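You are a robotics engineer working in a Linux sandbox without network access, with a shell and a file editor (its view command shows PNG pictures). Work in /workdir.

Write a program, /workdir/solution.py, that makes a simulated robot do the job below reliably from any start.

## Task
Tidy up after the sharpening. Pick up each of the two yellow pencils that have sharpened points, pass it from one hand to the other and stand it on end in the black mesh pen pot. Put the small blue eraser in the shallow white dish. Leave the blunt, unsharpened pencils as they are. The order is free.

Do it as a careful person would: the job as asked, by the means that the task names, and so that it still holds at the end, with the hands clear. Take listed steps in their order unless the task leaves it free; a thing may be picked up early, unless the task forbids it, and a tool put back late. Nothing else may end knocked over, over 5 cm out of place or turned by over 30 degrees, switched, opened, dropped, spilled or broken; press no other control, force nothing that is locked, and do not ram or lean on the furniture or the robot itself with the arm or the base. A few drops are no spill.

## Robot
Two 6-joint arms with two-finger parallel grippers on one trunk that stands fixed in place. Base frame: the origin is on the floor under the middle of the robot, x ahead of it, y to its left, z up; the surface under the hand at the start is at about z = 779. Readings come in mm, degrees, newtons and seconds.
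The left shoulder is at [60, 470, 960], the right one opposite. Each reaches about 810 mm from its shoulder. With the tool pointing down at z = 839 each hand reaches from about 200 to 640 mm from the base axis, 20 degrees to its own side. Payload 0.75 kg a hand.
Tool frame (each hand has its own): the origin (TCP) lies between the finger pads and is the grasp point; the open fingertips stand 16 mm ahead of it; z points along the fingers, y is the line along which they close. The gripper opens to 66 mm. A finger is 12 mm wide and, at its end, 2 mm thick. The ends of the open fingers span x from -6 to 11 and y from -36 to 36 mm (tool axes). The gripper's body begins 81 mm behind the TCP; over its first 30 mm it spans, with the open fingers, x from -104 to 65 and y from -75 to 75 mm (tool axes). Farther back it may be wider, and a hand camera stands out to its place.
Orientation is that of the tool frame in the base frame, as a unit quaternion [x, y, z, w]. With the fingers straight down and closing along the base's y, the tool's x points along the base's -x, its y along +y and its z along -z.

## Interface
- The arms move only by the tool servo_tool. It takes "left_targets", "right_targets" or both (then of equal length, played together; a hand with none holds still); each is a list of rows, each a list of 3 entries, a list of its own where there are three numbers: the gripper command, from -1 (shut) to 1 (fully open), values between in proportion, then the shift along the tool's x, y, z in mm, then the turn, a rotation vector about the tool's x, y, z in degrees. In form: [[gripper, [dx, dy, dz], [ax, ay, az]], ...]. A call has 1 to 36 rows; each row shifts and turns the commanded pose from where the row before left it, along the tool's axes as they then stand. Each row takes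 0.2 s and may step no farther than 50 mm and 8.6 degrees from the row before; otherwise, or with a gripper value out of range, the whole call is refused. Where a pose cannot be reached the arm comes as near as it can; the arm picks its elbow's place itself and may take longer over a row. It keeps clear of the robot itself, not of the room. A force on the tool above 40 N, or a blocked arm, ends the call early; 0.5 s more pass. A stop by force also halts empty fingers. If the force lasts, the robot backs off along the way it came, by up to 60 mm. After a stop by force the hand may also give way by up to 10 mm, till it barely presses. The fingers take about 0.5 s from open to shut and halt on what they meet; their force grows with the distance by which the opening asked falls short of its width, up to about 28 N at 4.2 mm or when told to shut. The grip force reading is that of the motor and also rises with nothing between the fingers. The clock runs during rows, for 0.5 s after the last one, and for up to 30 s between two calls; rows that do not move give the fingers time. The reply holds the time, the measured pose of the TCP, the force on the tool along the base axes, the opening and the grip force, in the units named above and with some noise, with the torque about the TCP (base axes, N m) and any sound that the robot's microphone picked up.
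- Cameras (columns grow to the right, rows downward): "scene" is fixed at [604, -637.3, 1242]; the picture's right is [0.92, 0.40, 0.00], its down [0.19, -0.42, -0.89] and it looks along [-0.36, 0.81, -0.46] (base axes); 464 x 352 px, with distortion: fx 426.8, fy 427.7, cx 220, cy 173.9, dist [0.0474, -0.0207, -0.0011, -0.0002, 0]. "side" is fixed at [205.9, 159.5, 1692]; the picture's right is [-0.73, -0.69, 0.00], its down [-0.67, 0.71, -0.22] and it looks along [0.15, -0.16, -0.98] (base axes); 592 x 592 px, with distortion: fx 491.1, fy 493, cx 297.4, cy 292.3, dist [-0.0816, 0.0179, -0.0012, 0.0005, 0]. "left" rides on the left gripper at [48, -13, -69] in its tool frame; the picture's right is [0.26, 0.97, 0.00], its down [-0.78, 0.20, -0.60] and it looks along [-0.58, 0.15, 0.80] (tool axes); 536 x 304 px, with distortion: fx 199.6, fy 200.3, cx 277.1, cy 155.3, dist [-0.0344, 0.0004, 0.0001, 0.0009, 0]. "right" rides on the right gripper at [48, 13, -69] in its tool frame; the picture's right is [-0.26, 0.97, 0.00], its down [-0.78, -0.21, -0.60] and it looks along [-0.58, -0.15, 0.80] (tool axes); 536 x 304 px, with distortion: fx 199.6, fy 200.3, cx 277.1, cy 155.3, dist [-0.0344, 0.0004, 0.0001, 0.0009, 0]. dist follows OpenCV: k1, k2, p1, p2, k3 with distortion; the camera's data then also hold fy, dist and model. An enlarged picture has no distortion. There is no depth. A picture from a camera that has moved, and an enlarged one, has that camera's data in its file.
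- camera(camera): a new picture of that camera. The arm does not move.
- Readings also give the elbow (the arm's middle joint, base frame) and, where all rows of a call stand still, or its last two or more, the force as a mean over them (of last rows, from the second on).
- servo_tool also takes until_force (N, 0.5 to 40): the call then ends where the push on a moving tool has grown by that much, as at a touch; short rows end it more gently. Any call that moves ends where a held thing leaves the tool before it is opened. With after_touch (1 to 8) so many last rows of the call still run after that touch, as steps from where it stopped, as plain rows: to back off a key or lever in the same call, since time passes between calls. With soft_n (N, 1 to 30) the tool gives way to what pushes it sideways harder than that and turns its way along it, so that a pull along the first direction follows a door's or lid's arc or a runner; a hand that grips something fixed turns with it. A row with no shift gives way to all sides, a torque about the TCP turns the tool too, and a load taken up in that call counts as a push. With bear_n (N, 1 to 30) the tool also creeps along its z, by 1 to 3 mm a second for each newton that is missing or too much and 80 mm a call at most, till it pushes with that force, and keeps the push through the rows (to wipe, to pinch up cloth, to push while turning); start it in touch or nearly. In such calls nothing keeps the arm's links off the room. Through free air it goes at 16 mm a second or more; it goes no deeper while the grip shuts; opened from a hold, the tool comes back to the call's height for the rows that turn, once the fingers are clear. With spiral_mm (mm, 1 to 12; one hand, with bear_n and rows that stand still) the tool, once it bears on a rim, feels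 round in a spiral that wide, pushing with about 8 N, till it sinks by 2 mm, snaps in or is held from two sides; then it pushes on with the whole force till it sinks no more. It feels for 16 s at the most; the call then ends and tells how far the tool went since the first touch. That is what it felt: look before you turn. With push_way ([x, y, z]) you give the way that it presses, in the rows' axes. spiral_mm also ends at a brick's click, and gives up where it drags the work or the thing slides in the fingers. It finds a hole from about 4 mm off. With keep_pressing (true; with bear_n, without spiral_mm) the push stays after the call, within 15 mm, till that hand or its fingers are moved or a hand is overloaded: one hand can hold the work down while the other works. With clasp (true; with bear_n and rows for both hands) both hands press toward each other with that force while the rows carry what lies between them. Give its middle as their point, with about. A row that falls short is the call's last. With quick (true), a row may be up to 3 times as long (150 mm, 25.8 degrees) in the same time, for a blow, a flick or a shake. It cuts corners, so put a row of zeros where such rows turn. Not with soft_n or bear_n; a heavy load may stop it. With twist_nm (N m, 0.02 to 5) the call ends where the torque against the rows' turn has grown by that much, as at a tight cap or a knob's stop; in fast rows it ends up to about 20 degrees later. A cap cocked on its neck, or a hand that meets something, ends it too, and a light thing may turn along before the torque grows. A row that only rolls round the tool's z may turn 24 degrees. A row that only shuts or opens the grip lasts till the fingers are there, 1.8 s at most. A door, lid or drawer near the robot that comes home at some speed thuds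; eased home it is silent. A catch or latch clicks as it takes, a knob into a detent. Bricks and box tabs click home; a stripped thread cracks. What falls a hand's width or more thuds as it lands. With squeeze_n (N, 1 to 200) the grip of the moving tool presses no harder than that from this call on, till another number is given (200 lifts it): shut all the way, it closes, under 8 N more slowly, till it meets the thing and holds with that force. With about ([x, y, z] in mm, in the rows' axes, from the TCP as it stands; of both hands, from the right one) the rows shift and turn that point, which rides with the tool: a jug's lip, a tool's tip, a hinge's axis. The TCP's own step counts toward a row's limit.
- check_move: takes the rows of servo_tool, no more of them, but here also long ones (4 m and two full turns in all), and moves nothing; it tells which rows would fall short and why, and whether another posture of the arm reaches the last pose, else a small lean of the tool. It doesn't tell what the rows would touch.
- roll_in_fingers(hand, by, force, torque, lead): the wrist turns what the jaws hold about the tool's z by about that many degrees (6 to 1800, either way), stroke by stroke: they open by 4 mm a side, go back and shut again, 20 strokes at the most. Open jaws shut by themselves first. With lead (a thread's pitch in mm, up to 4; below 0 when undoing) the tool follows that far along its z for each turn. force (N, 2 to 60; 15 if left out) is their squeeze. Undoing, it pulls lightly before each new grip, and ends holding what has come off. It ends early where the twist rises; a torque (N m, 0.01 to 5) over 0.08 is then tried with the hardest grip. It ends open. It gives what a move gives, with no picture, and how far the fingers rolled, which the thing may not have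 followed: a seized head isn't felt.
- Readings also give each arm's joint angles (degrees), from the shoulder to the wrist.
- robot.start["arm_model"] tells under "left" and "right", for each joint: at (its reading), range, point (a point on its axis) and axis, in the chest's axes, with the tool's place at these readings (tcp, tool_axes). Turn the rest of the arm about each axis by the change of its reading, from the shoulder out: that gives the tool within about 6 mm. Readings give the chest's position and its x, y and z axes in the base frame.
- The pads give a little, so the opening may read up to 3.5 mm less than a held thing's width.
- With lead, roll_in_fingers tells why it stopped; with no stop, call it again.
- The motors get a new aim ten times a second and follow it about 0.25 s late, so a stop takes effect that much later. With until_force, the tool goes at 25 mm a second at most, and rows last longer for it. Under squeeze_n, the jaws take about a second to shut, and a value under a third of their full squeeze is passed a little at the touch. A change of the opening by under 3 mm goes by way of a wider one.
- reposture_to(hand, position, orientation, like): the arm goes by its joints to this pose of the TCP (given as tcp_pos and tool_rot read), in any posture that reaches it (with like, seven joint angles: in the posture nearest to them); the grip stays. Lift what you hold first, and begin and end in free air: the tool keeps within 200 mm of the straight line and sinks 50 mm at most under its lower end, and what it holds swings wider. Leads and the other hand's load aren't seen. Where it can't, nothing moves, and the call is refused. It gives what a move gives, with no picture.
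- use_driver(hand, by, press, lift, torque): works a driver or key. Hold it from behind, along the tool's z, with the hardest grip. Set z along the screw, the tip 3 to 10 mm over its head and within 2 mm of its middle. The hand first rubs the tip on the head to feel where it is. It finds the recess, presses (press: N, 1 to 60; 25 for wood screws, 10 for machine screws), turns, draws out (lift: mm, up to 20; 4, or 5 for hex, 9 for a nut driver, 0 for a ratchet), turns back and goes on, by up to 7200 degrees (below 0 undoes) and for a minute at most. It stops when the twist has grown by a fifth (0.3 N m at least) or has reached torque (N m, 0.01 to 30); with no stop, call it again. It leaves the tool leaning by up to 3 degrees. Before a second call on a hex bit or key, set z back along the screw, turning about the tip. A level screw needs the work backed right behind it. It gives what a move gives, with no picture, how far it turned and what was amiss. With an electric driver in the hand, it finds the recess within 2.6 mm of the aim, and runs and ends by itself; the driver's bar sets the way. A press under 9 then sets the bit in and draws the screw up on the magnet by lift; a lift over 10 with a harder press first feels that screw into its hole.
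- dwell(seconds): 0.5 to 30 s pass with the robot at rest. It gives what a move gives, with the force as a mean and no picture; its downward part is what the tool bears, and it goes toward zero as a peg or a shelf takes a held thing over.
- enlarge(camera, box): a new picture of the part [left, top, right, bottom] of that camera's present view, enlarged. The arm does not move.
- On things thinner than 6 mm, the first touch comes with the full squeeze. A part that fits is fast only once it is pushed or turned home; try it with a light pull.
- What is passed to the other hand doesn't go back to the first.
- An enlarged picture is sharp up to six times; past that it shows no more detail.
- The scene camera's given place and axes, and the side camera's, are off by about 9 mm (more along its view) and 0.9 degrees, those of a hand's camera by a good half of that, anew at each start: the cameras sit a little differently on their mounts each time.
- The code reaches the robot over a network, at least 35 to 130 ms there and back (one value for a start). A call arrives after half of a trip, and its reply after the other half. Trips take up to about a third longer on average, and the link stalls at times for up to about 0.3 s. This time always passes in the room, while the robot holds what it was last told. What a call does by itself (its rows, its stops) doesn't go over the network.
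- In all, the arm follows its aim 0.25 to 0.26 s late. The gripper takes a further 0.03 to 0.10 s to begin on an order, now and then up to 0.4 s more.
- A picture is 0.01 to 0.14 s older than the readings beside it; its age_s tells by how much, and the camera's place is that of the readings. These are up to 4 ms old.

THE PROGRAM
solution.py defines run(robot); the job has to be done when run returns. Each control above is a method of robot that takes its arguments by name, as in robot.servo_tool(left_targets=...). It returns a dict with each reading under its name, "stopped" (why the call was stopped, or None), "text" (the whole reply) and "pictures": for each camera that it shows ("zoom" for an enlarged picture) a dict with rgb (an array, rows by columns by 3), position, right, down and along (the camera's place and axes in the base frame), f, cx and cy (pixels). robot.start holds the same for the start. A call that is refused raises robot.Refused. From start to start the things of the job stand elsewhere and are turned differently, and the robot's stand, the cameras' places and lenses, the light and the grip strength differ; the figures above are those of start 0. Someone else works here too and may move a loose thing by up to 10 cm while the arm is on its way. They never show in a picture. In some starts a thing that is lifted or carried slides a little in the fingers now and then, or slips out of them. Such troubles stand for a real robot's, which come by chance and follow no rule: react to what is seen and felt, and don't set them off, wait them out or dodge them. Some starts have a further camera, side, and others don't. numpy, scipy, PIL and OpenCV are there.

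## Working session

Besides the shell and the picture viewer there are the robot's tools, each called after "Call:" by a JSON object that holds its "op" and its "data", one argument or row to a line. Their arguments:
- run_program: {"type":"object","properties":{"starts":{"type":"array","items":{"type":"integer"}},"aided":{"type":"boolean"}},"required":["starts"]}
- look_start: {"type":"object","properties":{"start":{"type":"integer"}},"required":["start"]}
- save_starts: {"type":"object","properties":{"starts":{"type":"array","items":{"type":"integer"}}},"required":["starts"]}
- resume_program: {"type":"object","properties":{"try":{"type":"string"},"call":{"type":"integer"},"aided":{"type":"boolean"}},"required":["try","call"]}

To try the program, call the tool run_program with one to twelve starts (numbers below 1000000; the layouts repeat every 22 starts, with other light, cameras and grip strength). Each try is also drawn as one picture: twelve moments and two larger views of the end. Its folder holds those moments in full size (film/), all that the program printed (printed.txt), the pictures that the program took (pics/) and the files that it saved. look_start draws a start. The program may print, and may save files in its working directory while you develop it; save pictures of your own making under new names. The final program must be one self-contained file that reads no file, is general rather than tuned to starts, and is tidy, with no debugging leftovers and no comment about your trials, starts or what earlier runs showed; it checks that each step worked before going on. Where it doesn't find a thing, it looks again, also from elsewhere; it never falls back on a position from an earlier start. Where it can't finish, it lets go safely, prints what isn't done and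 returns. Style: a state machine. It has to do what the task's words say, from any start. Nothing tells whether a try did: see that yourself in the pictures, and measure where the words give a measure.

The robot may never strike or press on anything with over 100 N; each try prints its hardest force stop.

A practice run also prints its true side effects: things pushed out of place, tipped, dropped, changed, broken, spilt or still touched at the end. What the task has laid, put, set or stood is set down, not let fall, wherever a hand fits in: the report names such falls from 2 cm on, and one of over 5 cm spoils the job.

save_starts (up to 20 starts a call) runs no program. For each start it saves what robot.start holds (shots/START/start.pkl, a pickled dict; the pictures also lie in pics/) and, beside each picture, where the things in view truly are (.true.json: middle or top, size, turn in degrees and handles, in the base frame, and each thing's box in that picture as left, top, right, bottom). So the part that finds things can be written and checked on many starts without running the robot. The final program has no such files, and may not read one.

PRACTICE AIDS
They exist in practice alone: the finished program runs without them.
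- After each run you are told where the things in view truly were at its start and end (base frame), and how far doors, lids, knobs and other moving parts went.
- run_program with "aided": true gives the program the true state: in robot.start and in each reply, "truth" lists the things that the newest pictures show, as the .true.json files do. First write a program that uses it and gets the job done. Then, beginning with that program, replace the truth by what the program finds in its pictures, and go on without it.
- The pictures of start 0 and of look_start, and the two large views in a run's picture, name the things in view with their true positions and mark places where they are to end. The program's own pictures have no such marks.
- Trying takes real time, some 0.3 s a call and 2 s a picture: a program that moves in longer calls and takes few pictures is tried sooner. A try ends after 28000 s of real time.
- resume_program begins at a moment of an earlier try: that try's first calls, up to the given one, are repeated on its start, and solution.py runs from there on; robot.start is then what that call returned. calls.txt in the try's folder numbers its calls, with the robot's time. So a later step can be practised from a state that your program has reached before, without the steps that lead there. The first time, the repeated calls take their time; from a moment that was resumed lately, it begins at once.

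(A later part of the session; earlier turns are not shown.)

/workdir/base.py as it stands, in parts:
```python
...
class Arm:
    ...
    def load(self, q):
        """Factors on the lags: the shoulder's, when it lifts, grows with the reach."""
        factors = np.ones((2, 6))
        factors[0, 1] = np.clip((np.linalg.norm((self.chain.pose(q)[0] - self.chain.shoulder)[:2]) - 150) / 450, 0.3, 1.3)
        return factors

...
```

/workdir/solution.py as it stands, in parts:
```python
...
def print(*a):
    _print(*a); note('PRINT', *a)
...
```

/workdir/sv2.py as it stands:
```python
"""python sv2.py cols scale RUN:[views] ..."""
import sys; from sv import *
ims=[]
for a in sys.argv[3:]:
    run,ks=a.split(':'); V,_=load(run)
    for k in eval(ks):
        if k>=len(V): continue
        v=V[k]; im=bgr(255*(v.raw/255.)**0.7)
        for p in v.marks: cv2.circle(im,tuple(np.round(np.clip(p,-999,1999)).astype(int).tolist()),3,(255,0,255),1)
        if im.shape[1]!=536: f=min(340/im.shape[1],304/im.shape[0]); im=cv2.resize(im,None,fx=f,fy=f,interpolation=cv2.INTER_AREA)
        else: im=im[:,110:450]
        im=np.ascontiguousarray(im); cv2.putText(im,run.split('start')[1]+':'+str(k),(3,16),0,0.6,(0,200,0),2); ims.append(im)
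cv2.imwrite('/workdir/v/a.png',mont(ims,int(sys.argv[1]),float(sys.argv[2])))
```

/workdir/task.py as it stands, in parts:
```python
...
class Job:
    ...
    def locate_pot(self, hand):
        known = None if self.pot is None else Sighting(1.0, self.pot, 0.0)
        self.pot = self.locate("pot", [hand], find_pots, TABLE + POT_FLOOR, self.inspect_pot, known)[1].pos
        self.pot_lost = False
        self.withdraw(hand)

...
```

Call:
{"op": "run_program", "data": {
  "starts": [1,3,10,12,16,17,18,19,20,21],
  "aided": true
}}

```text
start 1: the program ran to its end; ended at 423 s after 276 calls; force stops 0; side effects: none; picture: runs/021_start1/film.png
truly, at the start (base frame, mm): sharpened pencil middle [510.0, -30.0, 789.0], turned 180.0 degrees; pen pot top [641.0, 85.0, 764.0], turned -130.0 degrees; sharpened pencil middle [509.0, -105.0, 789.0], turned -174.0 degrees; small block eraser middle [495.0, -246.0, 789.0], turned 109.0 degrees; eraser dish middle [371.0, 191.0, 770.0], turned -10.0 degrees; steel ruler middle [353.0, -121.0, 780.0], turned -90.0 degrees; small block eraser middle [349.0, 180.0, 768.0], turned 2.0 degrees; small block eraser middle [354.0, 209.0, 768.0], turned -16.0 degrees; small block eraser middle [388.0, 173.0, 768.0], turned -7.0 degrees; electric pencil sharpener middle [373.0, 341.0, 840.0], turned -96.0 degrees; shavings bin middle [360.0, 353.0, 859.0], turned -96.0 degrees; small barrel plug middle [364.0, 287.0, 781.0], turned -6.0 degrees; sticky note middle [550.0, -152.0, 785.0], turned -84.0 degrees; square work board middle [562.0, -151.0, 782.0], turned -89.0 degrees; extension cord middle [434.0, 331.0, 710.0]; pen pot middle [641.0, 85.0, 809.0], turned -130.0 degrees
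truly, at the end (base frame, mm): sharpened pencil middle [650.0, 64.0, 843.0], turned 145.0 degrees; pen pot top [641.0, 85.0, 764.0], turned -130.0 degrees; sharpened pencil middle [655.0, 72.0, 841.0], turned 140.0 degrees; small block eraser middle [400.0, 200.0, 768.0], turned -10.0 degrees; eraser dish middle [373.0, 190.0, 770.0], turned -10.0 degrees; shavings bin middle [360.0, 353.0, 859.0], turned -96.0 degrees; electric pencil sharpener middle [373.0, 341.0, 840.0], turned -96.0 degrees; small barrel plug middle [364.0, 287.0, 781.0], turned -6.0 degrees; small block eraser middle [356.0, 207.0, 768.0], turned -16.0 degrees; small block eraser middle [351.0, 179.0, 768.0], turned 2.0 degrees; steel ruler middle [353.0, -121.0, 780.0], turned -90.0 degrees; small block eraser middle [390.0, 172.0, 768.0], turned -7.0 degrees; sharpener lead middle [448.0, 422.0, 771.0]; extension cord middle [434.0, 331.0, 710.0]; sticky note middle [551.0, -152.0, 785.0], turned -84.0 degrees; square work board middle [563.0, -151.0, 782.0], turned -89.0 degrees
PASS_PENCIL: the right arm was stopped: the held thing left the tool
RECOVER: the pencil is not in the right hand

start 3: the program ran to its end; ended at 824 s after 471 calls; force stops 0; side effects: none; picture: runs/021_start3/film.png
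truly, at the start (base frame, mm): sharpened pencil middle [460.0, -80.0, 789.0], turned 180.0 degrees; pen pot top [486.0, 143.0, 764.0], turned 89.0 degrees; sharpened pencil middle [459.0, -155.0, 789.0], turned -174.0 degrees; small block eraser middle [457.0, -328.0, 789.0], turned -70.0 degrees; eraser dish middle [338.0, 108.0, 770.0], turned -85.0 degrees; sticky note middle [500.0, -202.0, 785.0], turned -84.0 degrees; steel ruler middle [303.0, -171.0, 780.0], turned -90.0 degrees; square work board middle [511.0, -201.0, 782.0], turned -89.0 degrees; sharpener rotor middle [323.0, 291.0, 874.0], turned to -0.0 degrees (shut 0.0, open 360.0); small block eraser middle [325.0, 87.0, 768.0], turned -82.0 degrees; small block eraser middle [322.0, 127.0, 768.0], turned -73.0 degrees; small block eraser middle [351.0, 129.0, 768.0], turned -91.0 degrees; electric pencil sharpener middle [323.0, 291.0, 840.0], turned -96.0 degrees; shavings bin middle [310.0, 303.0, 859.0], turned -96.0 degrees; small barrel plug middle [314.0, 237.0, 781.0], turned -6.0 degrees; pen pot middle [486.0, 143.0, 809.0], turned 89.0 degrees
truly, at the end (base frame, mm): sharpened pencil middle [500.0, 129.0, 841.0], turned 141.0 degrees; pen pot top [486.0, 143.0, 764.0], turned 89.0 degrees; sharpened pencil middle [267.0, -32.0, 784.0], turned 21.0 degrees; small block eraser middle [355.0, 92.0, 768.0], turned -176.0 degrees; eraser dish middle [339.0, 107.0, 770.0], turned -85.0 degrees; sharpener rotor middle [323.0, 291.0, 874.0], turned to -0.0 degrees (shut 0.0, open 360.0); shavings bin middle [310.0, 303.0, 859.0], turned -96.0 degrees; electric pencil sharpener middle [323.0, 291.0, 840.0], turned -96.0 degrees; small barrel plug middle [314.0, 237.0, 781.0], turned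 -6.0 degrees; steel ruler middle [303.0, -166.0, 780.0], turned -90.0 degrees; small block eraser middle [323.0, 126.0, 768.0], turned -73.0 degrees; small block eraser middle [352.0, 128.0, 768.0], turned -91.0 degrees; small block eraser middle [326.0, 86.0, 768.0], turned -82.0 degrees; sharpener lead middle [398.0, 372.0, 771.0]; pen pot middle [486.0, 143.0, 809.0], turned 89.0 degrees; sticky note middle [501.0, -201.0, 785.0], turned -84.0 degrees
truly, parts that move: sharpener rotor turns from 0 (shut) to 360 (open) degrees: -0 at the start, -0 to -0 on the way, -0 at the end
PASS_PENCIL: the right arm was stopped: the held thing left the tool
RECOVER: the pencil is not in the right hand
PICK_PENCIL: no sharpened pencil was found
PICK_PENCIL: no sharpened pencil was found
PICK_PENCIL: no sharpened pencil was found
Not done: 1 of the sharpened pencils not seen standing in the pot.

start 10: the program ran to its end; ended at 882 s after 533 calls; force stops 0; side effects: none; picture: runs/021_start10/film.png
truly, at the start (base frame, mm): sharpened pencil middle [510.0, -30.0, 789.0], turned 180.0 degrees; pen pot top [503.0, 120.0, 764.0], turned 108.0 degrees; sharpened pencil middle [509.0, -105.0, 789.0], turned -174.0 degrees; small block eraser middle [456.0, -231.0, 789.0], turned 65.0 degrees; eraser dish middle [311.0, 111.0, 770.0], turned -114.0 degrees; steel ruler middle [353.0, -121.0, 780.0], turned -90.0 degrees; small block eraser middle [332.0, 123.0, 768.0], turned -120.0 degrees; small block eraser middle [306.0, 135.0, 768.0], turned -102.0 degrees; small block eraser middle [290.0, 99.0, 768.0], turned -111.0 degrees; sticky note middle [550.0, -152.0, 785.0], turned -84.0 degrees; pen pot middle [503.0, 120.0, 809.0], turned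 108.0 degrees; electric pencil sharpener middle [373.0, 341.0, 840.0], turned -96.0 degrees; shavings bin middle [360.0, 353.0, 859.0], turned -96.0 degrees; square work board middle [562.0, -151.0, 782.0], turned -89.0 degrees; small barrel plug middle [364.0, 287.0, 781.0], turned -6.0 degrees; extension cord middle [434.0, 331.0, 710.0]
truly, at the end (base frame, mm): sharpened pencil middle [536.0, 117.0, 844.0], turned -48.0 degrees; pen pot top [516.0, 127.0, 764.0], turned 110.0 degrees; sharpened pencil middle [528.0, 112.0, 841.0], turned 136.0 degrees; small block eraser middle [320.0, 87.0, 768.0], turned -113.0 degrees; eraser dish middle [314.0, 109.0, 770.0], turned -114.0 degrees; electric pencil sharpener middle [373.0, 341.0, 840.0], turned -96.0 degrees; small barrel plug middle [364.0, 287.0, 781.0], turned -6.0 degrees; steel ruler middle [353.0, -121.0, 780.0], turned -90.0 degrees; small block eraser middle [308.0, 133.0, 768.0], turned -102.0 degrees; small block eraser middle [335.0, 121.0, 768.0], turned -120.0 degrees; small block eraser middle [292.0, 97.0, 768.0], turned -111.0 degrees; pen pot middle [516.0, 127.0, 809.0], turned 110.0 degrees; sharpener lead middle [448.0, 422.0, 771.0]; sticky note middle [551.0, -152.0, 785.0], turned -84.0 degrees; extension cord middle [434.0, 331.0, 710.0]; square work board middle [562.0, -151.0, 782.0], turned -89.0 degrees
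STAND_PENCIL: the left arm was stopped: the held thing left the tool
RECOVER: the pencil is not in the left hand
PICK_PENCIL: the left hand did not get the pencil
PICK_PENCIL: the left hand did not get the pencil
PICK_PENCIL: the left hand did not get the pencil
PICK_PENCIL: the fingers did not come down round the thing

start 12: the program ran to its end; ended at 533 s after 347 calls; force stops 0; side effects: none; picture: runs/021_start12/film.png
truly, at the start (base frame, mm): sharpened pencil middle [460.0, -30.0, 789.0], turned 180.0 degrees; pen pot top [485.0, 111.0, 764.0], turned -152.0 degrees; sharpened pencil middle [459.0, -105.0, 789.0], turned -174.0 degrees; small block eraser middle [525.0, -200.0, 789.0], turned -177.0 degrees; eraser dish middle [321.0, 152.0, 770.0], turned 142.0 degrees; small block eraser middle [328.0, 128.0, 768.0], turned 136.0 degrees; small block eraser middle [346.0, 151.0, 768.0], turned 154.0 degrees; small block eraser middle [314.0, 176.0, 768.0], turned 145.0 degrees; pen pot middle [485.0, 111.0, 809.0], turned -152.0 degrees; steel ruler middle [303.0, -121.0, 780.0], turned -90.0 degrees; sticky note middle [500.0, -152.0, 785.0], turned -84.0 degrees; square work board middle [511.0, -151.0, 782.0], turned -89.0 degrees; electric pencil sharpener middle [323.0, 341.0, 840.0], turned -96.0 degrees; small barrel plug middle [314.0, 287.0, 781.0], turned -6.0 degrees; shavings bin middle [310.0, 353.0, 859.0], turned -96.0 degrees; extension cord middle [384.0, 331.0, 710.0]
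truly, at the end (base frame, mm): sharpened pencil middle [504.0, 108.0, 841.0], turned 149.0 degrees; pen pot top [487.0, 118.0, 764.0], turned -151.0 degrees; sharpened pencil middle [509.0, 116.0, 843.0], turned 147.0 degrees; small block eraser middle [296.0, 154.0, 768.0], turned 144.0 degrees; eraser dish middle [322.0, 150.0, 770.0], turned 142.0 degrees; electric pencil sharpener middle [323.0, 341.0, 840.0], turned -96.0 degrees; small barrel plug middle [314.0, 287.0, 781.0], turned -6.0 degrees; small block eraser middle [315.0, 174.0, 768.0], turned 145.0 degrees; steel ruler middle [303.0, -121.0, 780.0], turned -90.0 degrees; small block eraser middle [347.0, 149.0, 768.0], turned 154.0 degrees; small block eraser middle [329.0, 126.0, 768.0], turned 136.0 degrees; pen pot middle [487.0, 118.0, 809.0], turned -151.0 degrees; sticky note middle [497.0, -160.0, 785.0], turned -83.0 degrees; sharpener lead middle [398.0, 422.0, 771.0]; square work board middle [509.0, -159.0, 782.0], turned -88.0 degrees; extension cord middle [384.0, 331.0, 710.0]
STAND_PENCIL: the left arm was stopped: the held thing left the tool
RECOVER: the pencil is not in the left hand

start 16: the program ran to its end; ended at 447 s after 290 calls; force stops 0; side effects: none; picture: runs/021_start16/film.png
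truly, at the start (base frame, mm): sharpened pencil middle [460.0, -30.0, 789.0], turned 180.0 degrees; pen pot top [533.0, 70.0, 764.0], turned 1.0 degrees; sharpened pencil middle [459.0, -105.0, 789.0], turned -174.0 degrees; small block eraser middle [403.0, -290.0, 789.0], turned 52.0 degrees; eraser dish middle [379.0, 123.0, 770.0], turned -15.0 degrees; small block eraser middle [364.0, 142.0, 768.0], turned -21.0 degrees; small block eraser middle [356.0, 114.0, 768.0], turned -3.0 degrees; small block eraser middle [395.0, 104.0, 768.0], turned -12.0 degrees; electric pencil sharpener middle [323.0, 341.0, 840.0], turned -96.0 degrees; small barrel plug middle [314.0, 287.0, 781.0], turned -6.0 degrees; pen pot middle [533.0, 70.0, 809.0], turned 1.0 degrees; shavings bin middle [310.0, 353.0, 859.0], turned -96.0 degrees; sticky note middle [500.0, -152.0, 785.0], turned -84.0 degrees; square work board middle [511.0, -151.0, 782.0], turned -89.0 degrees; steel ruler middle [303.0, -121.0, 780.0], turned -90.0 degrees; extension cord middle [384.0, 331.0, 710.0]
truly, at the end (base frame, mm): sharpened pencil middle [542.0, 52.0, 842.0], turned 129.0 degrees; pen pot top [533.0, 70.0, 764.0], turned 1.0 degrees; sharpened pencil middle [549.0, 58.0, 842.0], turned 131.0 degrees; small block eraser middle [401.0, 131.0, 768.0], turned -15.0 degrees; eraser dish middle [381.0, 123.0, 770.0], turned -15.0 degrees; electric pencil sharpener middle [323.0, 341.0, 840.0], turned -96.0 degrees; small barrel plug middle [314.0, 287.0, 781.0], turned -6.0 degrees; steel ruler middle [303.0, -121.0, 780.0], turned -90.0 degrees; small block eraser middle [365.0, 142.0, 768.0], turned -21.0 degrees; small block eraser middle [358.0, 114.0, 768.0], turned -3.0 degrees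; small block eraser middle [396.0, 103.0, 768.0], turned -13.0 degrees; sharpener lead middle [398.0, 422.0, 771.0]; extension cord middle [384.0, 331.0, 710.0]; sticky note middle [501.0, -150.0, 785.0], turned -84.0 degrees; square work board middle [512.0, -149.0, 782.0], turned -90.0 degrees; pen pot middle [533.0, 70.0, 809.0], turned 1.0 degrees
STAND_PENCIL: the pot is not in sight

start 17: the program ran to its end; ended at 362 s after 231 calls; force stops 0; side effects: none; picture: runs/021_start17/film.png
truly, at the start (base frame, mm): sharpened pencil middle [510.0, -30.0, 789.0], turned 180.0 degrees; pen pot top [587.0, 180.0, 764.0], turned -177.0 degrees; sharpened pencil middle [509.0, -105.0, 789.0], turned -174.0 degrees; small block eraser middle [541.0, -196.0, 789.0], turned -20.0 degrees; eraser dish middle [449.0, 161.0, 770.0], turned -19.0 degrees; steel ruler middle [353.0, -121.0, 780.0], turned -90.0 degrees; shavings bin middle [360.0, 353.0, 859.0], turned -96.0 degrees; electric pencil sharpener middle [373.0, 341.0, 840.0], turned -96.0 degrees; small barrel plug middle [364.0, 287.0, 781.0], turned -6.0 degrees; small block eraser middle [425.0, 154.0, 768.0], turned -7.0 degrees; small block eraser middle [435.0, 181.0, 768.0], turned -25.0 degrees; sticky note middle [550.0, -152.0, 785.0], turned -84.0 degrees; small block eraser middle [463.0, 141.0, 768.0], turned -16.0 degrees; square work board middle [562.0, -151.0, 782.0], turned -89.0 degrees; pen pot middle [587.0, 180.0, 809.0], turned -177.0 degrees; extension cord middle [434.0, 331.0, 710.0]
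truly, at the end (base frame, mm): sharpened pencil middle [604.0, 170.0, 841.0], turned 158.0 degrees; pen pot top [587.0, 180.0, 764.0], turned -177.0 degrees; sharpened pencil middle [607.0, 178.0, 842.0], turned 159.0 degrees; small block eraser middle [475.0, 164.0, 768.0], turned -20.0 degrees; eraser dish middle [451.0, 160.0, 770.0], turned -19.0 degrees; shavings bin middle [360.0, 353.0, 859.0], turned -96.0 degrees; electric pencil sharpener middle [373.0, 341.0, 840.0], turned -96.0 degrees; small barrel plug middle [364.0, 287.0, 781.0], turned -6.0 degrees; steel ruler middle [353.0, -121.0, 780.0], turned -90.0 degrees; small block eraser middle [437.0, 180.0, 768.0], turned -25.0 degrees; small block eraser middle [427.0, 153.0, 768.0], turned -7.0 degrees; small block eraser middle [464.0, 138.0, 768.0], turned -16.0 degrees; sharpener lead middle [448.0, 422.0, 771.0]; extension cord middle [434.0, 331.0, 710.0]; sticky note middle [551.0, -151.0, 785.0], turned -84.0 degrees; pen pot middle [587.0, 180.0, 809.0], turned -177.0 degrees
truly, parts that move: clamp lever turns from -3 (shut) to 75 (open) degrees: -0.5 at the start, -0.5 to -0.5 on the way, -0.5 at the end

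start 18: the program ran to its end; ended at 449 s after 301 calls; force stops 0; side effects: none; picture: runs/021_start18/film.png
truly, at the start (base frame, mm): sharpened pencil middle [460.0, -30.0, 789.0], turned 180.0 degrees; pen pot top [511.0, 65.0, 764.0], turned -83.0 degrees; sharpened pencil middle [459.0, -105.0, 789.0], turned -174.0 degrees; small block eraser middle [424.0, -160.0, 789.0], turned -165.0 degrees; eraser dish middle [365.0, 122.0, 770.0], turned 0.0 degrees; steel ruler middle [303.0, -121.0, 780.0], turned -90.0 degrees; small block eraser middle [345.0, 108.0, 768.0], turned 12.0 degrees; small block eraser middle [345.0, 137.0, 768.0], turned -6.0 degrees; sticky note middle [500.0, -152.0, 785.0], turned -84.0 degrees; small block eraser middle [385.0, 107.0, 768.0], turned 3.0 degrees; square work board middle [512.0, -151.0, 782.0], turned -89.0 degrees; electric pencil sharpener middle [323.0, 341.0, 840.0], turned -96.0 degrees; shavings bin middle [310.0, 353.0, 859.0], turned -96.0 degrees; small barrel plug middle [314.0, 287.0, 781.0], turned -6.0 degrees; pen pot middle [511.0, 65.0, 809.0], turned -83.0 degrees; extension cord middle [384.0, 331.0, 710.0]
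truly, at the end (base frame, mm): sharpened pencil middle [530.0, 58.0, 841.0], turned 151.0 degrees; pen pot top [511.0, 65.0, 764.0], turned -83.0 degrees; sharpened pencil middle [523.0, 49.0, 842.0], turned 146.0 degrees; small block eraser middle [378.0, 139.0, 768.0], turned 178.0 degrees; eraser dish middle [365.0, 127.0, 770.0], turned -1.0 degrees; electric pencil sharpener middle [323.0, 341.0, 840.0], turned -96.0 degrees; small barrel plug middle [314.0, 287.0, 781.0], turned -6.0 degrees; steel ruler middle [303.0, -121.0, 780.0], turned -90.0 degrees; small block eraser middle [345.0, 141.0, 768.0], turned -7.0 degrees; small block eraser middle [345.0, 112.0, 768.0], turned 12.0 degrees; small block eraser middle [385.0, 112.0, 768.0], turned 3.0 degrees; sharpener lead middle [398.0, 422.0, 771.0]; sticky note middle [500.0, -149.0, 785.0], turned -84.0 degrees; extension cord middle [384.0, 331.0, 710.0]; square work board middle [512.0, -148.0, 782.0], turned -90.0 degrees; pen pot middle [511.0, 65.0, 809.0], turned -83.0 degrees
truly, parts that move: clamp lever turns from -3 (shut) to 75 (open) degrees: -0.5 at the start, -0.5 to -0.5 on the way, -0.5 at the end
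PLACE_ERASER: the dish is not where it was

start 19: the program ran to its end; ended at 383 s after 245 calls; force stops 0; side effects: none; picture: runs/021_start19/film.png
truly, at the start (base frame, mm): sharpened pencil middle [460.0, -30.0, 789.0], turned 180.0 degrees; pen pot top [504.0, 111.0, 764.0], turned 34.0 degrees; sharpened pencil middle [459.0, -105.0, 789.0], turned -174.0 degrees; small block eraser middle [466.0, -273.0, 789.0], turned 94.0 degrees; eraser dish middle [266.0, 145.0, 770.0], turned 151.0 degrees; steel ruler middle [303.0, -121.0, 780.0], turned -90.0 degrees; sticky note middle [500.0, -152.0, 785.0], turned -84.0 degrees; square work board middle [511.0, -151.0, 782.0], turned -89.0 degrees; small block eraser middle [276.0, 123.0, 768.0], turned 145.0 degrees; small block eraser middle [291.0, 148.0, 768.0], turned 163.0 degrees; small block eraser middle [256.0, 167.0, 768.0], turned 154.0 degrees; pen pot middle [504.0, 111.0, 809.0], turned 34.0 degrees; electric pencil sharpener middle [323.0, 341.0, 840.0], turned -96.0 degrees; shavings bin middle [310.0, 353.0, 859.0], turned -96.0 degrees; small barrel plug middle [314.0, 287.0, 781.0], turned -6.0 degrees; unsharpened pencil middle [742.0, -93.0, 820.0], turned -171.0 degrees
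truly, at the end (base frame, mm): sharpened pencil middle [517.0, 96.0, 841.0], turned 134.0 degrees; pen pot top [504.0, 111.0, 764.0], turned 34.0 degrees; sharpened pencil middle [509.0, 86.0, 845.0], turned 146.0 degrees; small block eraser middle [243.0, 142.0, 768.0], turned -26.0 degrees; eraser dish middle [265.0, 143.0, 770.0], turned 152.0 degrees; shavings bin middle [310.0, 353.0, 859.0], turned -96.0 degrees; electric pencil sharpener middle [323.0, 341.0, 840.0], turned -96.0 degrees; small barrel plug middle [314.0, 287.0, 781.0], turned -6.0 degrees; small block eraser middle [258.0, 170.0, 768.0], turned 150.0 degrees; small block eraser middle [290.0, 146.0, 768.0], turned 163.0 degrees; steel ruler middle [303.0, -121.0, 780.0], turned -90.0 degrees; small block eraser middle [276.0, 121.0, 768.0], turned 145.0 degrees; sharpener lead middle [398.0, 422.0, 771.0]; sticky note middle [501.0, -153.0, 785.0], turned -84.0 degrees; pen pot middle [504.0, 111.0, 809.0], turned 34.0 degrees; extension cord middle [384.0, 331.0, 710.0]
truly, parts that move: clamp lever turns from -3 (shut) to 75 (open) degrees: -0.5 at the start, -0.5 to -0.5 on the way, -0.5 at the end; outlet switch turns from -9 (shut) to 9 (open) degrees: 9 at the start, 9 to 9 on the way, 9 at the end

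start 20: the program ran to its end; ended at 382 s after 255 calls; force stops 0; side effects: none; picture: runs/021_start20/film.png
truly, at the start (base frame, mm): sharpened pencil middle [460.0, -30.0, 789.0], turned 180.0 degrees; pen pot top [465.0, 166.0, 764.0], turned -49.0 degrees; sharpened pencil middle [459.0, -105.0, 789.0], turned -174.0 degrees; small block eraser middle [401.0, -162.0, 789.0], turned -170.0 degrees; eraser dish middle [291.0, 161.0, 770.0], turned 99.0 degrees; pen pot middle [465.0, 166.0, 809.0], turned -49.0 degrees; electric pencil sharpener middle [323.0, 341.0, 840.0], turned -96.0 degrees; shavings bin middle [310.0, 353.0, 859.0], turned -96.0 degrees; small block eraser middle [302.0, 183.0, 768.0], turned 102.0 degrees; small block eraser middle [309.0, 144.0, 768.0], turned 111.0 degrees; small barrel plug middle [314.0, 287.0, 781.0], turned -6.0 degrees; small block eraser middle [280.0, 139.0, 768.0], turned 93.0 degrees; extension cord middle [384.0, 331.0, 710.0]; sharpener lead middle [398.0, 422.0, 771.0]; steel ruler middle [303.0, -121.0, 780.0], turned -90.0 degrees; sticky note middle [500.0, -152.0, 785.0], turned -84.0 degrees
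truly, at the end (base frame, mm): sharpened pencil middle [481.0, 156.0, 842.0], turned 156.0 degrees; pen pot top [465.0, 166.0, 764.0], turned -49.0 degrees; sharpened pencil middle [485.0, 162.0, 842.0], turned 155.0 degrees; small block eraser middle [277.0, 176.0, 768.0], turned 100.0 degrees; eraser dish middle [292.0, 159.0, 770.0], turned 100.0 degrees; shavings bin middle [310.0, 353.0, 859.0], turned -96.0 degrees; electric pencil sharpener middle [323.0, 341.0, 840.0], turned -96.0 degrees; small barrel plug middle [314.0, 287.0, 781.0], turned -6.0 degrees; small block eraser middle [303.0, 182.0, 768.0], turned 103.0 degrees; steel ruler middle [303.0, -121.0, 780.0], turned -90.0 degrees; small block eraser middle [281.0, 137.0, 768.0], turned 94.0 degrees; small block eraser middle [310.0, 142.0, 768.0], turned 112.0 degrees; pen pot middle [465.0, 166.0, 809.0], turned -49.0 degrees; sharpener lead middle [398.0, 422.0, 771.0]; sticky note middle [502.0, -154.0, 785.0], turned -84.0 degrees; extension cord middle [384.0, 331.0, 710.0]
PICK_PENCIL: the pencil has been moved

start 21: the program ran to its end; ended at 364 s after 247 calls; force stops 0; side effects: none; picture: runs/021_start21/film.png
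truly, at the start (base frame, mm): sharpened pencil middle [510.0, -30.0, 789.0], turned 180.0 degrees; pen pot top [553.0, 174.0, 764.0], turned 113.0 degrees; sharpened pencil middle [509.0, -105.0, 789.0], turned -174.0 degrees; small block eraser middle [500.0, -248.0, 789.0], turned 136.0 degrees; eraser dish middle [363.0, 157.0, 770.0], turned -56.0 degrees; electric pencil sharpener middle [373.0, 341.0, 840.0], turned -96.0 degrees; shavings bin middle [360.0, 353.0, 859.0], turned -96.0 degrees; small block eraser middle [364.0, 182.0, 768.0], turned -62.0 degrees; small block eraser middle [340.0, 165.0, 768.0], turned -44.0 degrees; small barrel plug middle [364.0, 287.0, 781.0], turned -6.0 degrees; small block eraser middle [362.0, 132.0, 768.0], turned -53.0 degrees; steel ruler middle [353.0, -121.0, 780.0], turned -90.0 degrees; pen pot middle [553.0, 174.0, 809.0], turned 113.0 degrees; extension cord middle [434.0, 331.0, 710.0]; sharpener lead middle [448.0, 422.0, 771.0]; sticky note middle [550.0, -152.0, 785.0], turned -84.0 degrees
truly, at the end (base frame, mm): sharpened pencil middle [569.0, 163.0, 841.0], turned 145.0 degrees; pen pot top [553.0, 174.0, 764.0], turned 113.0 degrees; sharpened pencil middle [565.0, 157.0, 843.0], turned 146.0 degrees; small block eraser middle [387.0, 144.0, 768.0], turned 124.0 degrees; eraser dish middle [365.0, 155.0, 770.0], turned -56.0 degrees; shavings bin middle [360.0, 353.0, 859.0], turned -96.0 degrees; electric pencil sharpener middle [373.0, 341.0, 840.0], turned -96.0 degrees; small barrel plug middle [364.0, 287.0, 781.0], turned -6.0 degrees; small block eraser middle [342.0, 164.0, 768.0], turned -44.0 degrees; small block eraser middle [366.0, 180.0, 768.0], turned -62.0 degrees; steel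 ruler middle [353.0, -121.0, 780.0], turned -90.0 degrees; small block eraser middle [364.0, 131.0, 768.0], turned -53.0 degrees; sharpener lead middle [448.0, 422.0, 771.0]; pen pot middle [553.0, 174.0, 809.0], turned 113.0 degrees; extension cord middle [434.0, 331.0, 710.0]; sticky note middle [551.0, -152.0, 785.0], turned -84.0 degrees
truly, parts that move: outlet switch turns from -9 (shut) to 9 (open) degrees: 9 at the start, 9 to 9 on the way, 9 at the end
PICK_PENCIL: the pencil has been moved
```

```bash
cd /workdir && awk '/injected/{p=1} p' runs/021_start3/notes.txt | sed 's/Sighting//g; s/score=//g' | cut -c1-170 | head -42; echo; awk '/injected/{p=1} p' runs/021_start10/notes.txt | sed 's/Sighting//g; s/score=//g' | grep -v "catch up" | cut -c1-150 | head -60
```

```text
[c97 v29 140s] EVENT injected drop ('PASS_PENCIL', 2, 'right', 0, 0.8) [427.0, -59.3, 920.3] None
[c98 v29 147s] EVENT the held thing left the tool thud, thud
[c98 v29 147s] PRINT PASS_PENCIL: the right arm was stopped: the held thing left the tool
[c98 v29 147s] == RECOVER
[c99 v29 148s] PRINT RECOVER: the pencil is not in the right hand
[c99 v29 148s] == RECOVER
[c102 v29 158s] catch up {} [-1.84  0.28  1.67]
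[c103 v29 159s] catch up {} [ 1.71  0.57 11.02]
[c104 v29 160s] == CHOOSE
[c104 v29 160s] == PICK_PENCIL
[c106 v30 163s] pencil 0.32 [348.76 105.5  789.  ] 33.87 [0.   0.06]
[c106 v30 163s] inspect sharpened pencil right [425. -55. 789.] None False
[c108 v32 163s] leads [(0.56, [520.0, 62.0]), (0.54, [552.0, 56.0]), (0.51, [462.0, -46.0]), (0.36, [738.0, -272.0])]
[c111 v33 175s] pencil 0.55 [513.36  54.64 788.9 ] 140.88 [0.21 0.08]
[c111 v33 175s] pencil 0.52 [669.92 262.99 788.9 ] 97.41 [0.07 0.  ]
[c111 v33 175s] pencil 0.16 [659.27 257.96 788.9 ] 75.9 [0.   0.13]
[c111 v33 175s] inspect sharpened pencil left [520.   62.  788.9] (0.48788636922836304, pos=([513.36,  54.64, 788.9 ]), yaw=17.17681621007382) True
[c111 v33 175s] grip pose ((7.784914648242232), ([454.12,  36.33, 788.9 ]), 197.1768162100738, -16)
[c117 v34 189s] refind [ 62.85 -13.42] -5.48
[c121 v35 193s] refind [ 66.68 -14.3 ] 0.47
[c137 v35 212s] touch [-4.3 -2.6 -3.2 -2.6 -3.3 -2.6 -3.8 -2.4 -3.3 -3.  -3.6  0.   0. ] 13.0
[c139 v36 213s] refind [75.38 -9.11] 5.3
[c139 v36 213s] straddle [449.5   44.42 765.43] [ 2.02  9.04 -0.16] [ 3.06 -3.16 23.47]
[c148 v36 226s] touch [-2.2  0.   0. ] 11.7
[c150 v37 227s] refind [74.67 -9.29] 0.56
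[c150 v37 227s] straddle [453.33  39.29 765.54] [-0.16  3.43  0.2 ] [ 2.87 -5.15 -0.12]
[c151 v37 228s] grasp left 6.6 [60.54  2.67 28.32] [-0.96 -0.   -0.27]
[c152 v37 230s] == LAY_DOWN
[c152 v37 230s] grip pose (46.00413357694369, ([330.,   0., 789.]), 30, (-15.853073886864905))
[c176 v37 268s] touch [-2.7 -1.6 -2.3 -3.2 -3.  -1.4 -1.7 -2.7 -3.1 -3.5 -2.4 -2.8 -1.9 -0.1 -0.2] 14.9
[c181 v37 279s] == CHOOSE
[c181 v37 279s] == PICK_PENCIL
[c183 v38 283s] pencil 0.46 [263.53 -38.18 789.  ] 143.0 [0.   0.17]
[c183 v38 283s] inspect sharpened pencil right [330.   0. 789.] (0.5040029287338257, pos=([263.53, -38.18, 789.  ]), yaw=20.999999999999996) True
[c185 v39 286s] pencil 0.46 [262.3  -41.13 789.  ] 140.99 [0.01 0.09]
[c185 v39 286s] inspect sharpened pencil right [263.53 -38.18 789.  ] None False
[c187 v41 286s] leads [(0.51, [462.0, -46.0]), (0.46, [266.0, -28.0]), (0.44, [236.0, -56.0]), (0.37, [740.0, -236.0])]
[c189 v42 296s] pencil 0.23 [220.55 -53.82 788.9 ] 46.52 [0.   0.01]
[c189 v42 296s] inspect sharpened pencil right [462.  -46.  788.9] None False
[c191 v43 302s] pencil 0.46 [262.6  -40.54 788.9 ] 141.0 [0.01 0.1 ]
[c191 v43 302s] inspect sharpened pencil right [266.  -28.  788.9] None False
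[c193 v44 304s] pencil 0.46 [261.07 -42.36 788.9 ] 140.0 [0.01 0.08]

[c48 v19 68s] EVENT injected drop ('STAND_PENCIL', 1, 'left', 0, 0.4) [456.5, 12.7, 1036.7] None
[c49 v19 71s] EVENT the held thing left the tool thud
[c49 v19 71s] PRINT STAND_PENCIL: the left arm was stopped: the held thing left the tool
[c49 v19 71s] == RECOVER
[c50 v19 72s] PRINT RECOVER: the pencil is not in the left hand
[c50 v19 72s] == RECOVER
[c58 v19 91s] == CHOOSE
[c58 v19 91s] == CHECK_POT
[c60 v20 94s] pot 0.51 [13. -5.  0.] 0.51 [  4.62 -32.38   8.87]
[c63 v22 99s] pot 1.0 [  7. -29.   0.] 0.59 [  9.9  -27.69  -8.68]
[c64 v23 99s] standing 0.09 [27.56 35.44  0.  ] [-51.55 -63.45 141.64] [0.5  3.25]
[c64 v23 99s] == CHOOSE
[c64 v23 99s] == PICK_PENCIL
[c66 v24 103s] pencil 0.47 [509.6  -97.56 788.9 ] 148.0 [0.19 0.06]
[c66 v24 103s] inspect sharpened pencil right [510.59 -97.4  788.9 ] (0.4509240686893463, pos=([509.6 , -97.56, 788.9 ]), yaw=9.000000000000004) True
[c66 v24 103s] grip pose (1.101324910777646, ([ 465.16, -104.6 ,  788.9 ]), 9.000000000000004, 8)
[c71 v25 110s] refind [3.6  2.08] -3.85
[c74 v26 113s] refind [-0.47 -0.26] -1.04
[c81 v26 122s] touch [-4.  -1.3  0.  -0.2] 12.1
[c83 v27 123s] refind [ 0.47 -5.65] 0.47
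[c83 v27 123s] straddle [ 467.24 -108.59  792.09] [-2.14 -0.43 -0.38] [ 1.78 -0.65 -3.19]
[c84 v27 125s] grasp right 6.8 [-45.69  -1.21  18.88] [-0.99 -0.01  0.14]
[c85 v27 127s] == PASS_PENCIL
[c95 v31 144s] taking [-9.1  -2.51 32.01] [-0.96 -0.   -0.28] [-0.95  5.14 82.67]
[c99 v33 147s] taking [-7.82  1.5  -1.23] [-0.96 -0.03 -0.27] [ 1.48  4.01 88.47]
[c101 v33 150s] grasp left 5.7 [53.79  5.49 22.84] [-0.96 -0.03 -0.27]
[c104 v33 155s] == STAND_PENCIL
[c104 v33 155s] free line ((28.0), ([-9.7 ,  7.06,  0.  ]), ([ 0.18, -0.13,  0.97]))
[c109 v34 167s] pot 1.0 [  7. -35.   0.] 0.58 [  7.2  -29.04  -6.68]
[c111 v35 172s] pot 0.46 [  1. -35.   0.] 0.51 [  4.4  -33.33  10.09]
[c111 v35 172s] ends [[-34.19  33.95 167.68] [ -1.2   33.31 289.83] [-35.27  33.97 163.68] [ -2.21  33.33 286.1 ]]
[c111 v35 172s] foot [-29.83  27.    21.89] [ 0.26 -0.01  0.97] [ 0.18 -0.13  0.97] 131.17
[c115 v36 178s] pot 0.65 [-11.  43.   0.] 0.44 [-20.14  10.83  10.72]
[c117 v37 183s] pot 1.0 [-23.  13.   0.] 0.57 [-18.85  15.96  -7.31]
[c117 v37 183s] ends [[ -4.64  10.98 136.74] [ 21.34  -4.69 259.23] [ -2.68   9.8  145.98] [ 22.54  -5.41 264.87]]
[c117 v37 183s] foot [2.8  5.29 0.08] [ 0.21 -0.12  0.97] [ 0.18 -0.13  0.97] 130.77
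[c123 v38 191s] floor again 0.99
[c123 v38 191s] inside [[  0.78   2.09  14.51] [ 23.8  -16.17 131.91]] [4.41 1.9 ]
[c128 v38 197s] touch [-2.7 -2.4 -0.8 -0.1] 6.7
[c129 v38 198s] touched [-0.55 -0.69  8.09]
[c132 v38 204s] == CHECK_POT
[c135 v39 212s] pot 0.52 [-5. 49.  0.] 0.36 [-14.93  17.52  11.17]
[c138 v41 217s] pot 0.96 [-17.  25.   0.] 0.55 [-11.9   23.55  -8.1 ]
[c139 v42 217s] standing 0.75 [-36.75  24.94   0.  ] [ 54.21 -44.87 151.5 ] [7.5  7.75]
[c139 v42 217s] standing 0.03 [35.44 27.56  0.  ] [-79.97 -22.18 142.5 ] [0. 1.]
[c139 v42 217s] == CHOOSE
[c139 v42 217s] == PICK_PENCIL
[c142 v43 225s] pencil 0.55 [596.54  88.02 789.  ] 259.99 [0.   0.14]
[c142 v43 225s] inspect sharpened pencil left [493. 155. 789.] None False
[c144 v45 225s] leads [(0.56, [516.0, 180.0]), (0.56, [552.0, 36.0]), (0.54, [562.0, 0.0]), (0.48, [608.0, 324.0])]
[c146 v46 233s] pencil 0.57 [523.71 145.87 788.9 ] 70.01 [0.   0.03]
[c146 v46 233s] pencil 0.53 [570.51  65.61 788.9 ] 76.98 [0.   0.08]
[c146 v46 233s] inspect sharpened pencil left [516.  180.  788.9] None False
[c148 v47 237s] pencil 0.56 [561.08  52.4  788.9 ] 138.22 [0.18 0.06]
[c148 v47 237s] pencil 0.51 [672.49 200.24 788.9 ] 115.69 [0.24 0.04]
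[c148 v47 237s] inspect sharpened pencil left [552.   36.  788.9] (0.4568139314651489, pos=([561.08,  52.4 , 788.9 ]), yaw=3.2808750376586566) True
[c148 v47 237s] grip pose ((55.0267216332244), ([499.18,  48.85, 788.9 ]), 183.28087503765866, -16)
[c154 v48 252s] refind [ 79.7  -11.27] 0.45
[c160 v49 261s] refind [ 88.64 -11.29] 1.52
[c174 v49 280s] touch [-2.4 -4.1 -3.1 -4.6 -1.9 -3.1 -3.6  0.3  0.2] 11.0
```

```bash
cd /workdir && python sv2.py 4 1.05 "021_start3:[30,33,34,36,37,38,39,43]" "021_start10:[47,48,50,51]"; awk '/c174 v49/{p=1} p' runs/021_start10/notes.txt | sed 's/Sighting//g; s/score=//g' | grep -E "straddle|grasp|PRINT|==|inspect" | grep -v -E "CHOOSE|RECOVER" | cut -c1-150 | head -44; python - <<'E'
import pickle
for run,ks in (('021_start3',(33,38)),('021_start10',(47,))):
    D=pickle.load(open(f'/workdir/runs/{run}/dev.pkl','rb'))
    for k in ks:
        for t in D['views'][k]['truth']:
            if t['name'] in('sharpened pencil','square work board','steel ruler'): print(run,k,str(t)[:200])
E
```

```text
[c176 v50 282s] straddle [500.04  48.64 778.29] [-0.86  3.99 -0.11] [-0.86  0.11 10.61]
[c177 v50 283s] grasp left 0.0 [60.51  6.72 29.32] [-0.96 -0.01 -0.28]
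[c178 v50 284s] PRINT PICK_PENCIL: the left hand did not get the pencil
[c185 v50 299s] == PICK_PENCIL
[c187 v51 302s] inspect sharpened pencil left [493. 155. 789.] None False
[c191 v54 309s] inspect sharpened pencil left [552.   36.  788.9] (0.4606128931045532, pos=([560.64,  50.71, 788.9 ]), yaw=3.2814453422390355) True
[c219 v57 353s] straddle [497.73  47.14 777.38] [0.99 3.2  0.11] [ 0.95  1.94 11.52]
[c220 v57 355s] grasp left 0.0 [61.4   5.45 29.39] [-0.96 -0.   -0.28]
[c221 v57 356s] PRINT PICK_PENCIL: the left hand did not get the pencil
[c228 v57 371s] == PICK_PENCIL
[c230 v58 374s] inspect sharpened pencil left [493. 155. 789.] None False
[c234 v61 381s] inspect sharpened pencil left [552.   36.  788.9] (0.46260660886764526, pos=([560.66,  50.92, 788.9 ]), yaw=3.140746295510245) True
[c261 v64 424s] straddle [499.62  46.95 777.82] [-0.89  2.81  0.45] [-0.92  1.47 11.08]
[c262 v64 426s] grasp left 0.0 [60.24  4.8  29.08] [-0.96  0.   -0.28]
[c263 v64 427s] PRINT PICK_PENCIL: the left hand did not get the pencil
[c270 v64 442s] == PICK_PENCIL
[c272 v65 445s] inspect sharpened pencil left [493. 155. 789.] None False
[c276 v68 453s] inspect sharpened pencil left [552.   36.  788.9] (0.4586631655693054, pos=([560.86,  51.17, 788.9 ]), yaw=3.140694176425484) True
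[c308 v71 503s] straddle [496.8   47.45 764.32] [ 2.14  7.68 -0.18] [ 2.11  1.25 24.58]
[c318 v72 517s] straddle [505.26  37.9  778.75] [-6.12 -5.3   0.27] [ -4.68   2.79 -14.43]
[c334 v73 539s] straddle [493.84  46.93 764.14] [ 5.13  7.38 -0.68] [ 1.92 -1.91 14.6 ]
[c335 v73 541s] PRINT PICK_PENCIL: the fingers did not come down round the thing
[c342 v73 556s] == PICK_PENCIL
[c344 v74 559s] inspect sharpened pencil left [493. 155. 789.] None False
[c348 v77 567s] inspect sharpened pencil left [552.   36.  788.9] (0.460805207490921, pos=([560.86,  51.17, 788.9 ]), yaw=3.1407711718312226) True
[c382 v80 619s] straddle [496.54  48.3  764.01] [ 2.38  8.27 -0.8 ] [ 2.38  0.1  24.89]
[c394 v81 636s] straddle [499.    39.89 763.96] [0.01 0.36 0.14] [1.68 0.24 0.05]
[c395 v81 637s] grasp left 6.8 [61.39  2.97 28.28] [-0.96  0.   -0.27]
[c396 v81 640s] == STAND_PENCIL
[c429 v86 698s] == CHECK_POT
[c436 v90 710s] == PICK_ERASER
[c440 v93 715s] inspect blue eraser right [ 449.85 -225.8   789.5 ] (0.945337787270546, pos=([ 455.09, -224.34,  789.5 ]), yaw=67.3801040649414) True
[c456 v96 734s] straddle [ 454.1  -227.53  790.82] [-0.08 -3.09 -1.53] [ 3.04 -0.21 -1.32]
[c457 v96 736s] grasp right 15.9 [ 0.84 -3.59 12.21] [-1.   -0.03  0.04]
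[c458 v96 737s] == LAY_DOWN
[c474 v96 767s] == PICK_ERASER
[c476 v97 771s] inspect blue eraser left [452.94 -31.33 792.52] (0.950624868273735, pos=([460.62,  -5.67, 792.52]), yaw=150.25513076782227) True
[c496 v100 795s] straddle [457.27 -12.92 787.22] [-5.11 -5.77 -1.83] [-0.32 -2.56  5.29]
[c507 v101 808s] straddle [456.75 -21.08 787.66] [-3.01  1.77  2.2 ] [ 1.66 -1.21 -0.44]
[c508 v101 810s] grasp left 16.1 [-2.71  1.16 11.89] [-0.96  0.03  0.28]
[c509 v101 812s] == PLACE_ERASER
[c530 v105 875s] == CHECK_DISH
[c532 v106 879s] inspect dish left [322.15 143.72 764.62] (0.8638098835945129, pos=([325.83, 141.33, 764.68]), yaw=(59.0625)) True
[c532 v106 879s] == FINISH
021_start3 33 {'name': 'sharpened pencil', 'centre': [500.0, 129.0, 841.0], 'size': [190.0, 8.0, 7.0], 'yaw': 141.0, 'tilt': 104, 'foot_top_z': [761.0, 922.0]}
021_start3 33 {'name': 'sharpened pencil', 'centre': [518.0, 48.0, 764.0], 'size': [190.0, 8.0, 7.0], 'yaw': -163.0, 'tilt': 0, 'foot_top_z': [760.0, 767.0]}
021_start3 33 {'name': 'steel ruler', 'centre': [303.0, -171.0, 780.0], 'size': [314.0, 29.0, 1.0], 'yaw': -90.0, 'tilt': 0, 'foot_top_z': [779.0, 780.0]}
021_start3 33 {'name': 'square work board', 'centre': [512.0, -200.0, 782.0], 'size': [305.0, 305.0, 6.0], 'yaw': -90.0, 'tilt': 0, 'foot_top_z': [779.0, 785.0]}
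021_start3 38 {'name': 'sharpened pencil', 'centre': [500.0, 129.0, 841.0], 'size': [190.0, 8.0, 7.0], 'yaw': 141.0, 'tilt': 104, 'foot_top_z': [761.0, 922.0]}
021_start3 38 {'name': 'sharpened pencil', 'centre': [267.0, -32.0, 784.0], 'size': [190.0, 8.0, 7.0], 'yaw': 21.0, 'tilt': 1, 'foot_top_z': [779.0, 788.0]}
021_start3 38 {'name': 'steel ruler', 'centre': [303.0, -166.0, 780.0], 'size': [314.0, 29.0, 1.0], 'yaw': -90.0, 'tilt': 0, 'foot_top_z': [779.0, 780.0]}
021_start10 47 {'name': 'sharpened pencil', 'centre': [559.0, 40.0, 764.0], 'size': [190.0, 8.0, 7.0], 'yaw': -174.0, 'tilt': 60, 'foot_top_z': [758.0, 769.0]}
021_start10 47 {'name': 'sharpened pencil', 'centre': [517.0, 107.0, 841.0], 'size': [190.0, 8.0, 7.0], 'yaw': 137.0, 'tilt': 81, 'foot_top_z': [761.0, 921.0]}
021_start10 47 {'name': 'steel ruler', 'centre': [353.0, -121.0, 780.0], 'size': [314.0, 29.0, 1.0], 'yaw': -90.0, 'tilt': 0, 'foot_top_z': [779.0, 780.0]}
021_start10 47 {'name': 'square work board', 'centre': [562.0, -151.0, 782.0], 'size': [305.0, 305.0, 6.0], 'yaw': -89.0, 'tilt': 0, 'foot_top_z': [779.0, 785.0]}
```

View /workdir/v/a.png

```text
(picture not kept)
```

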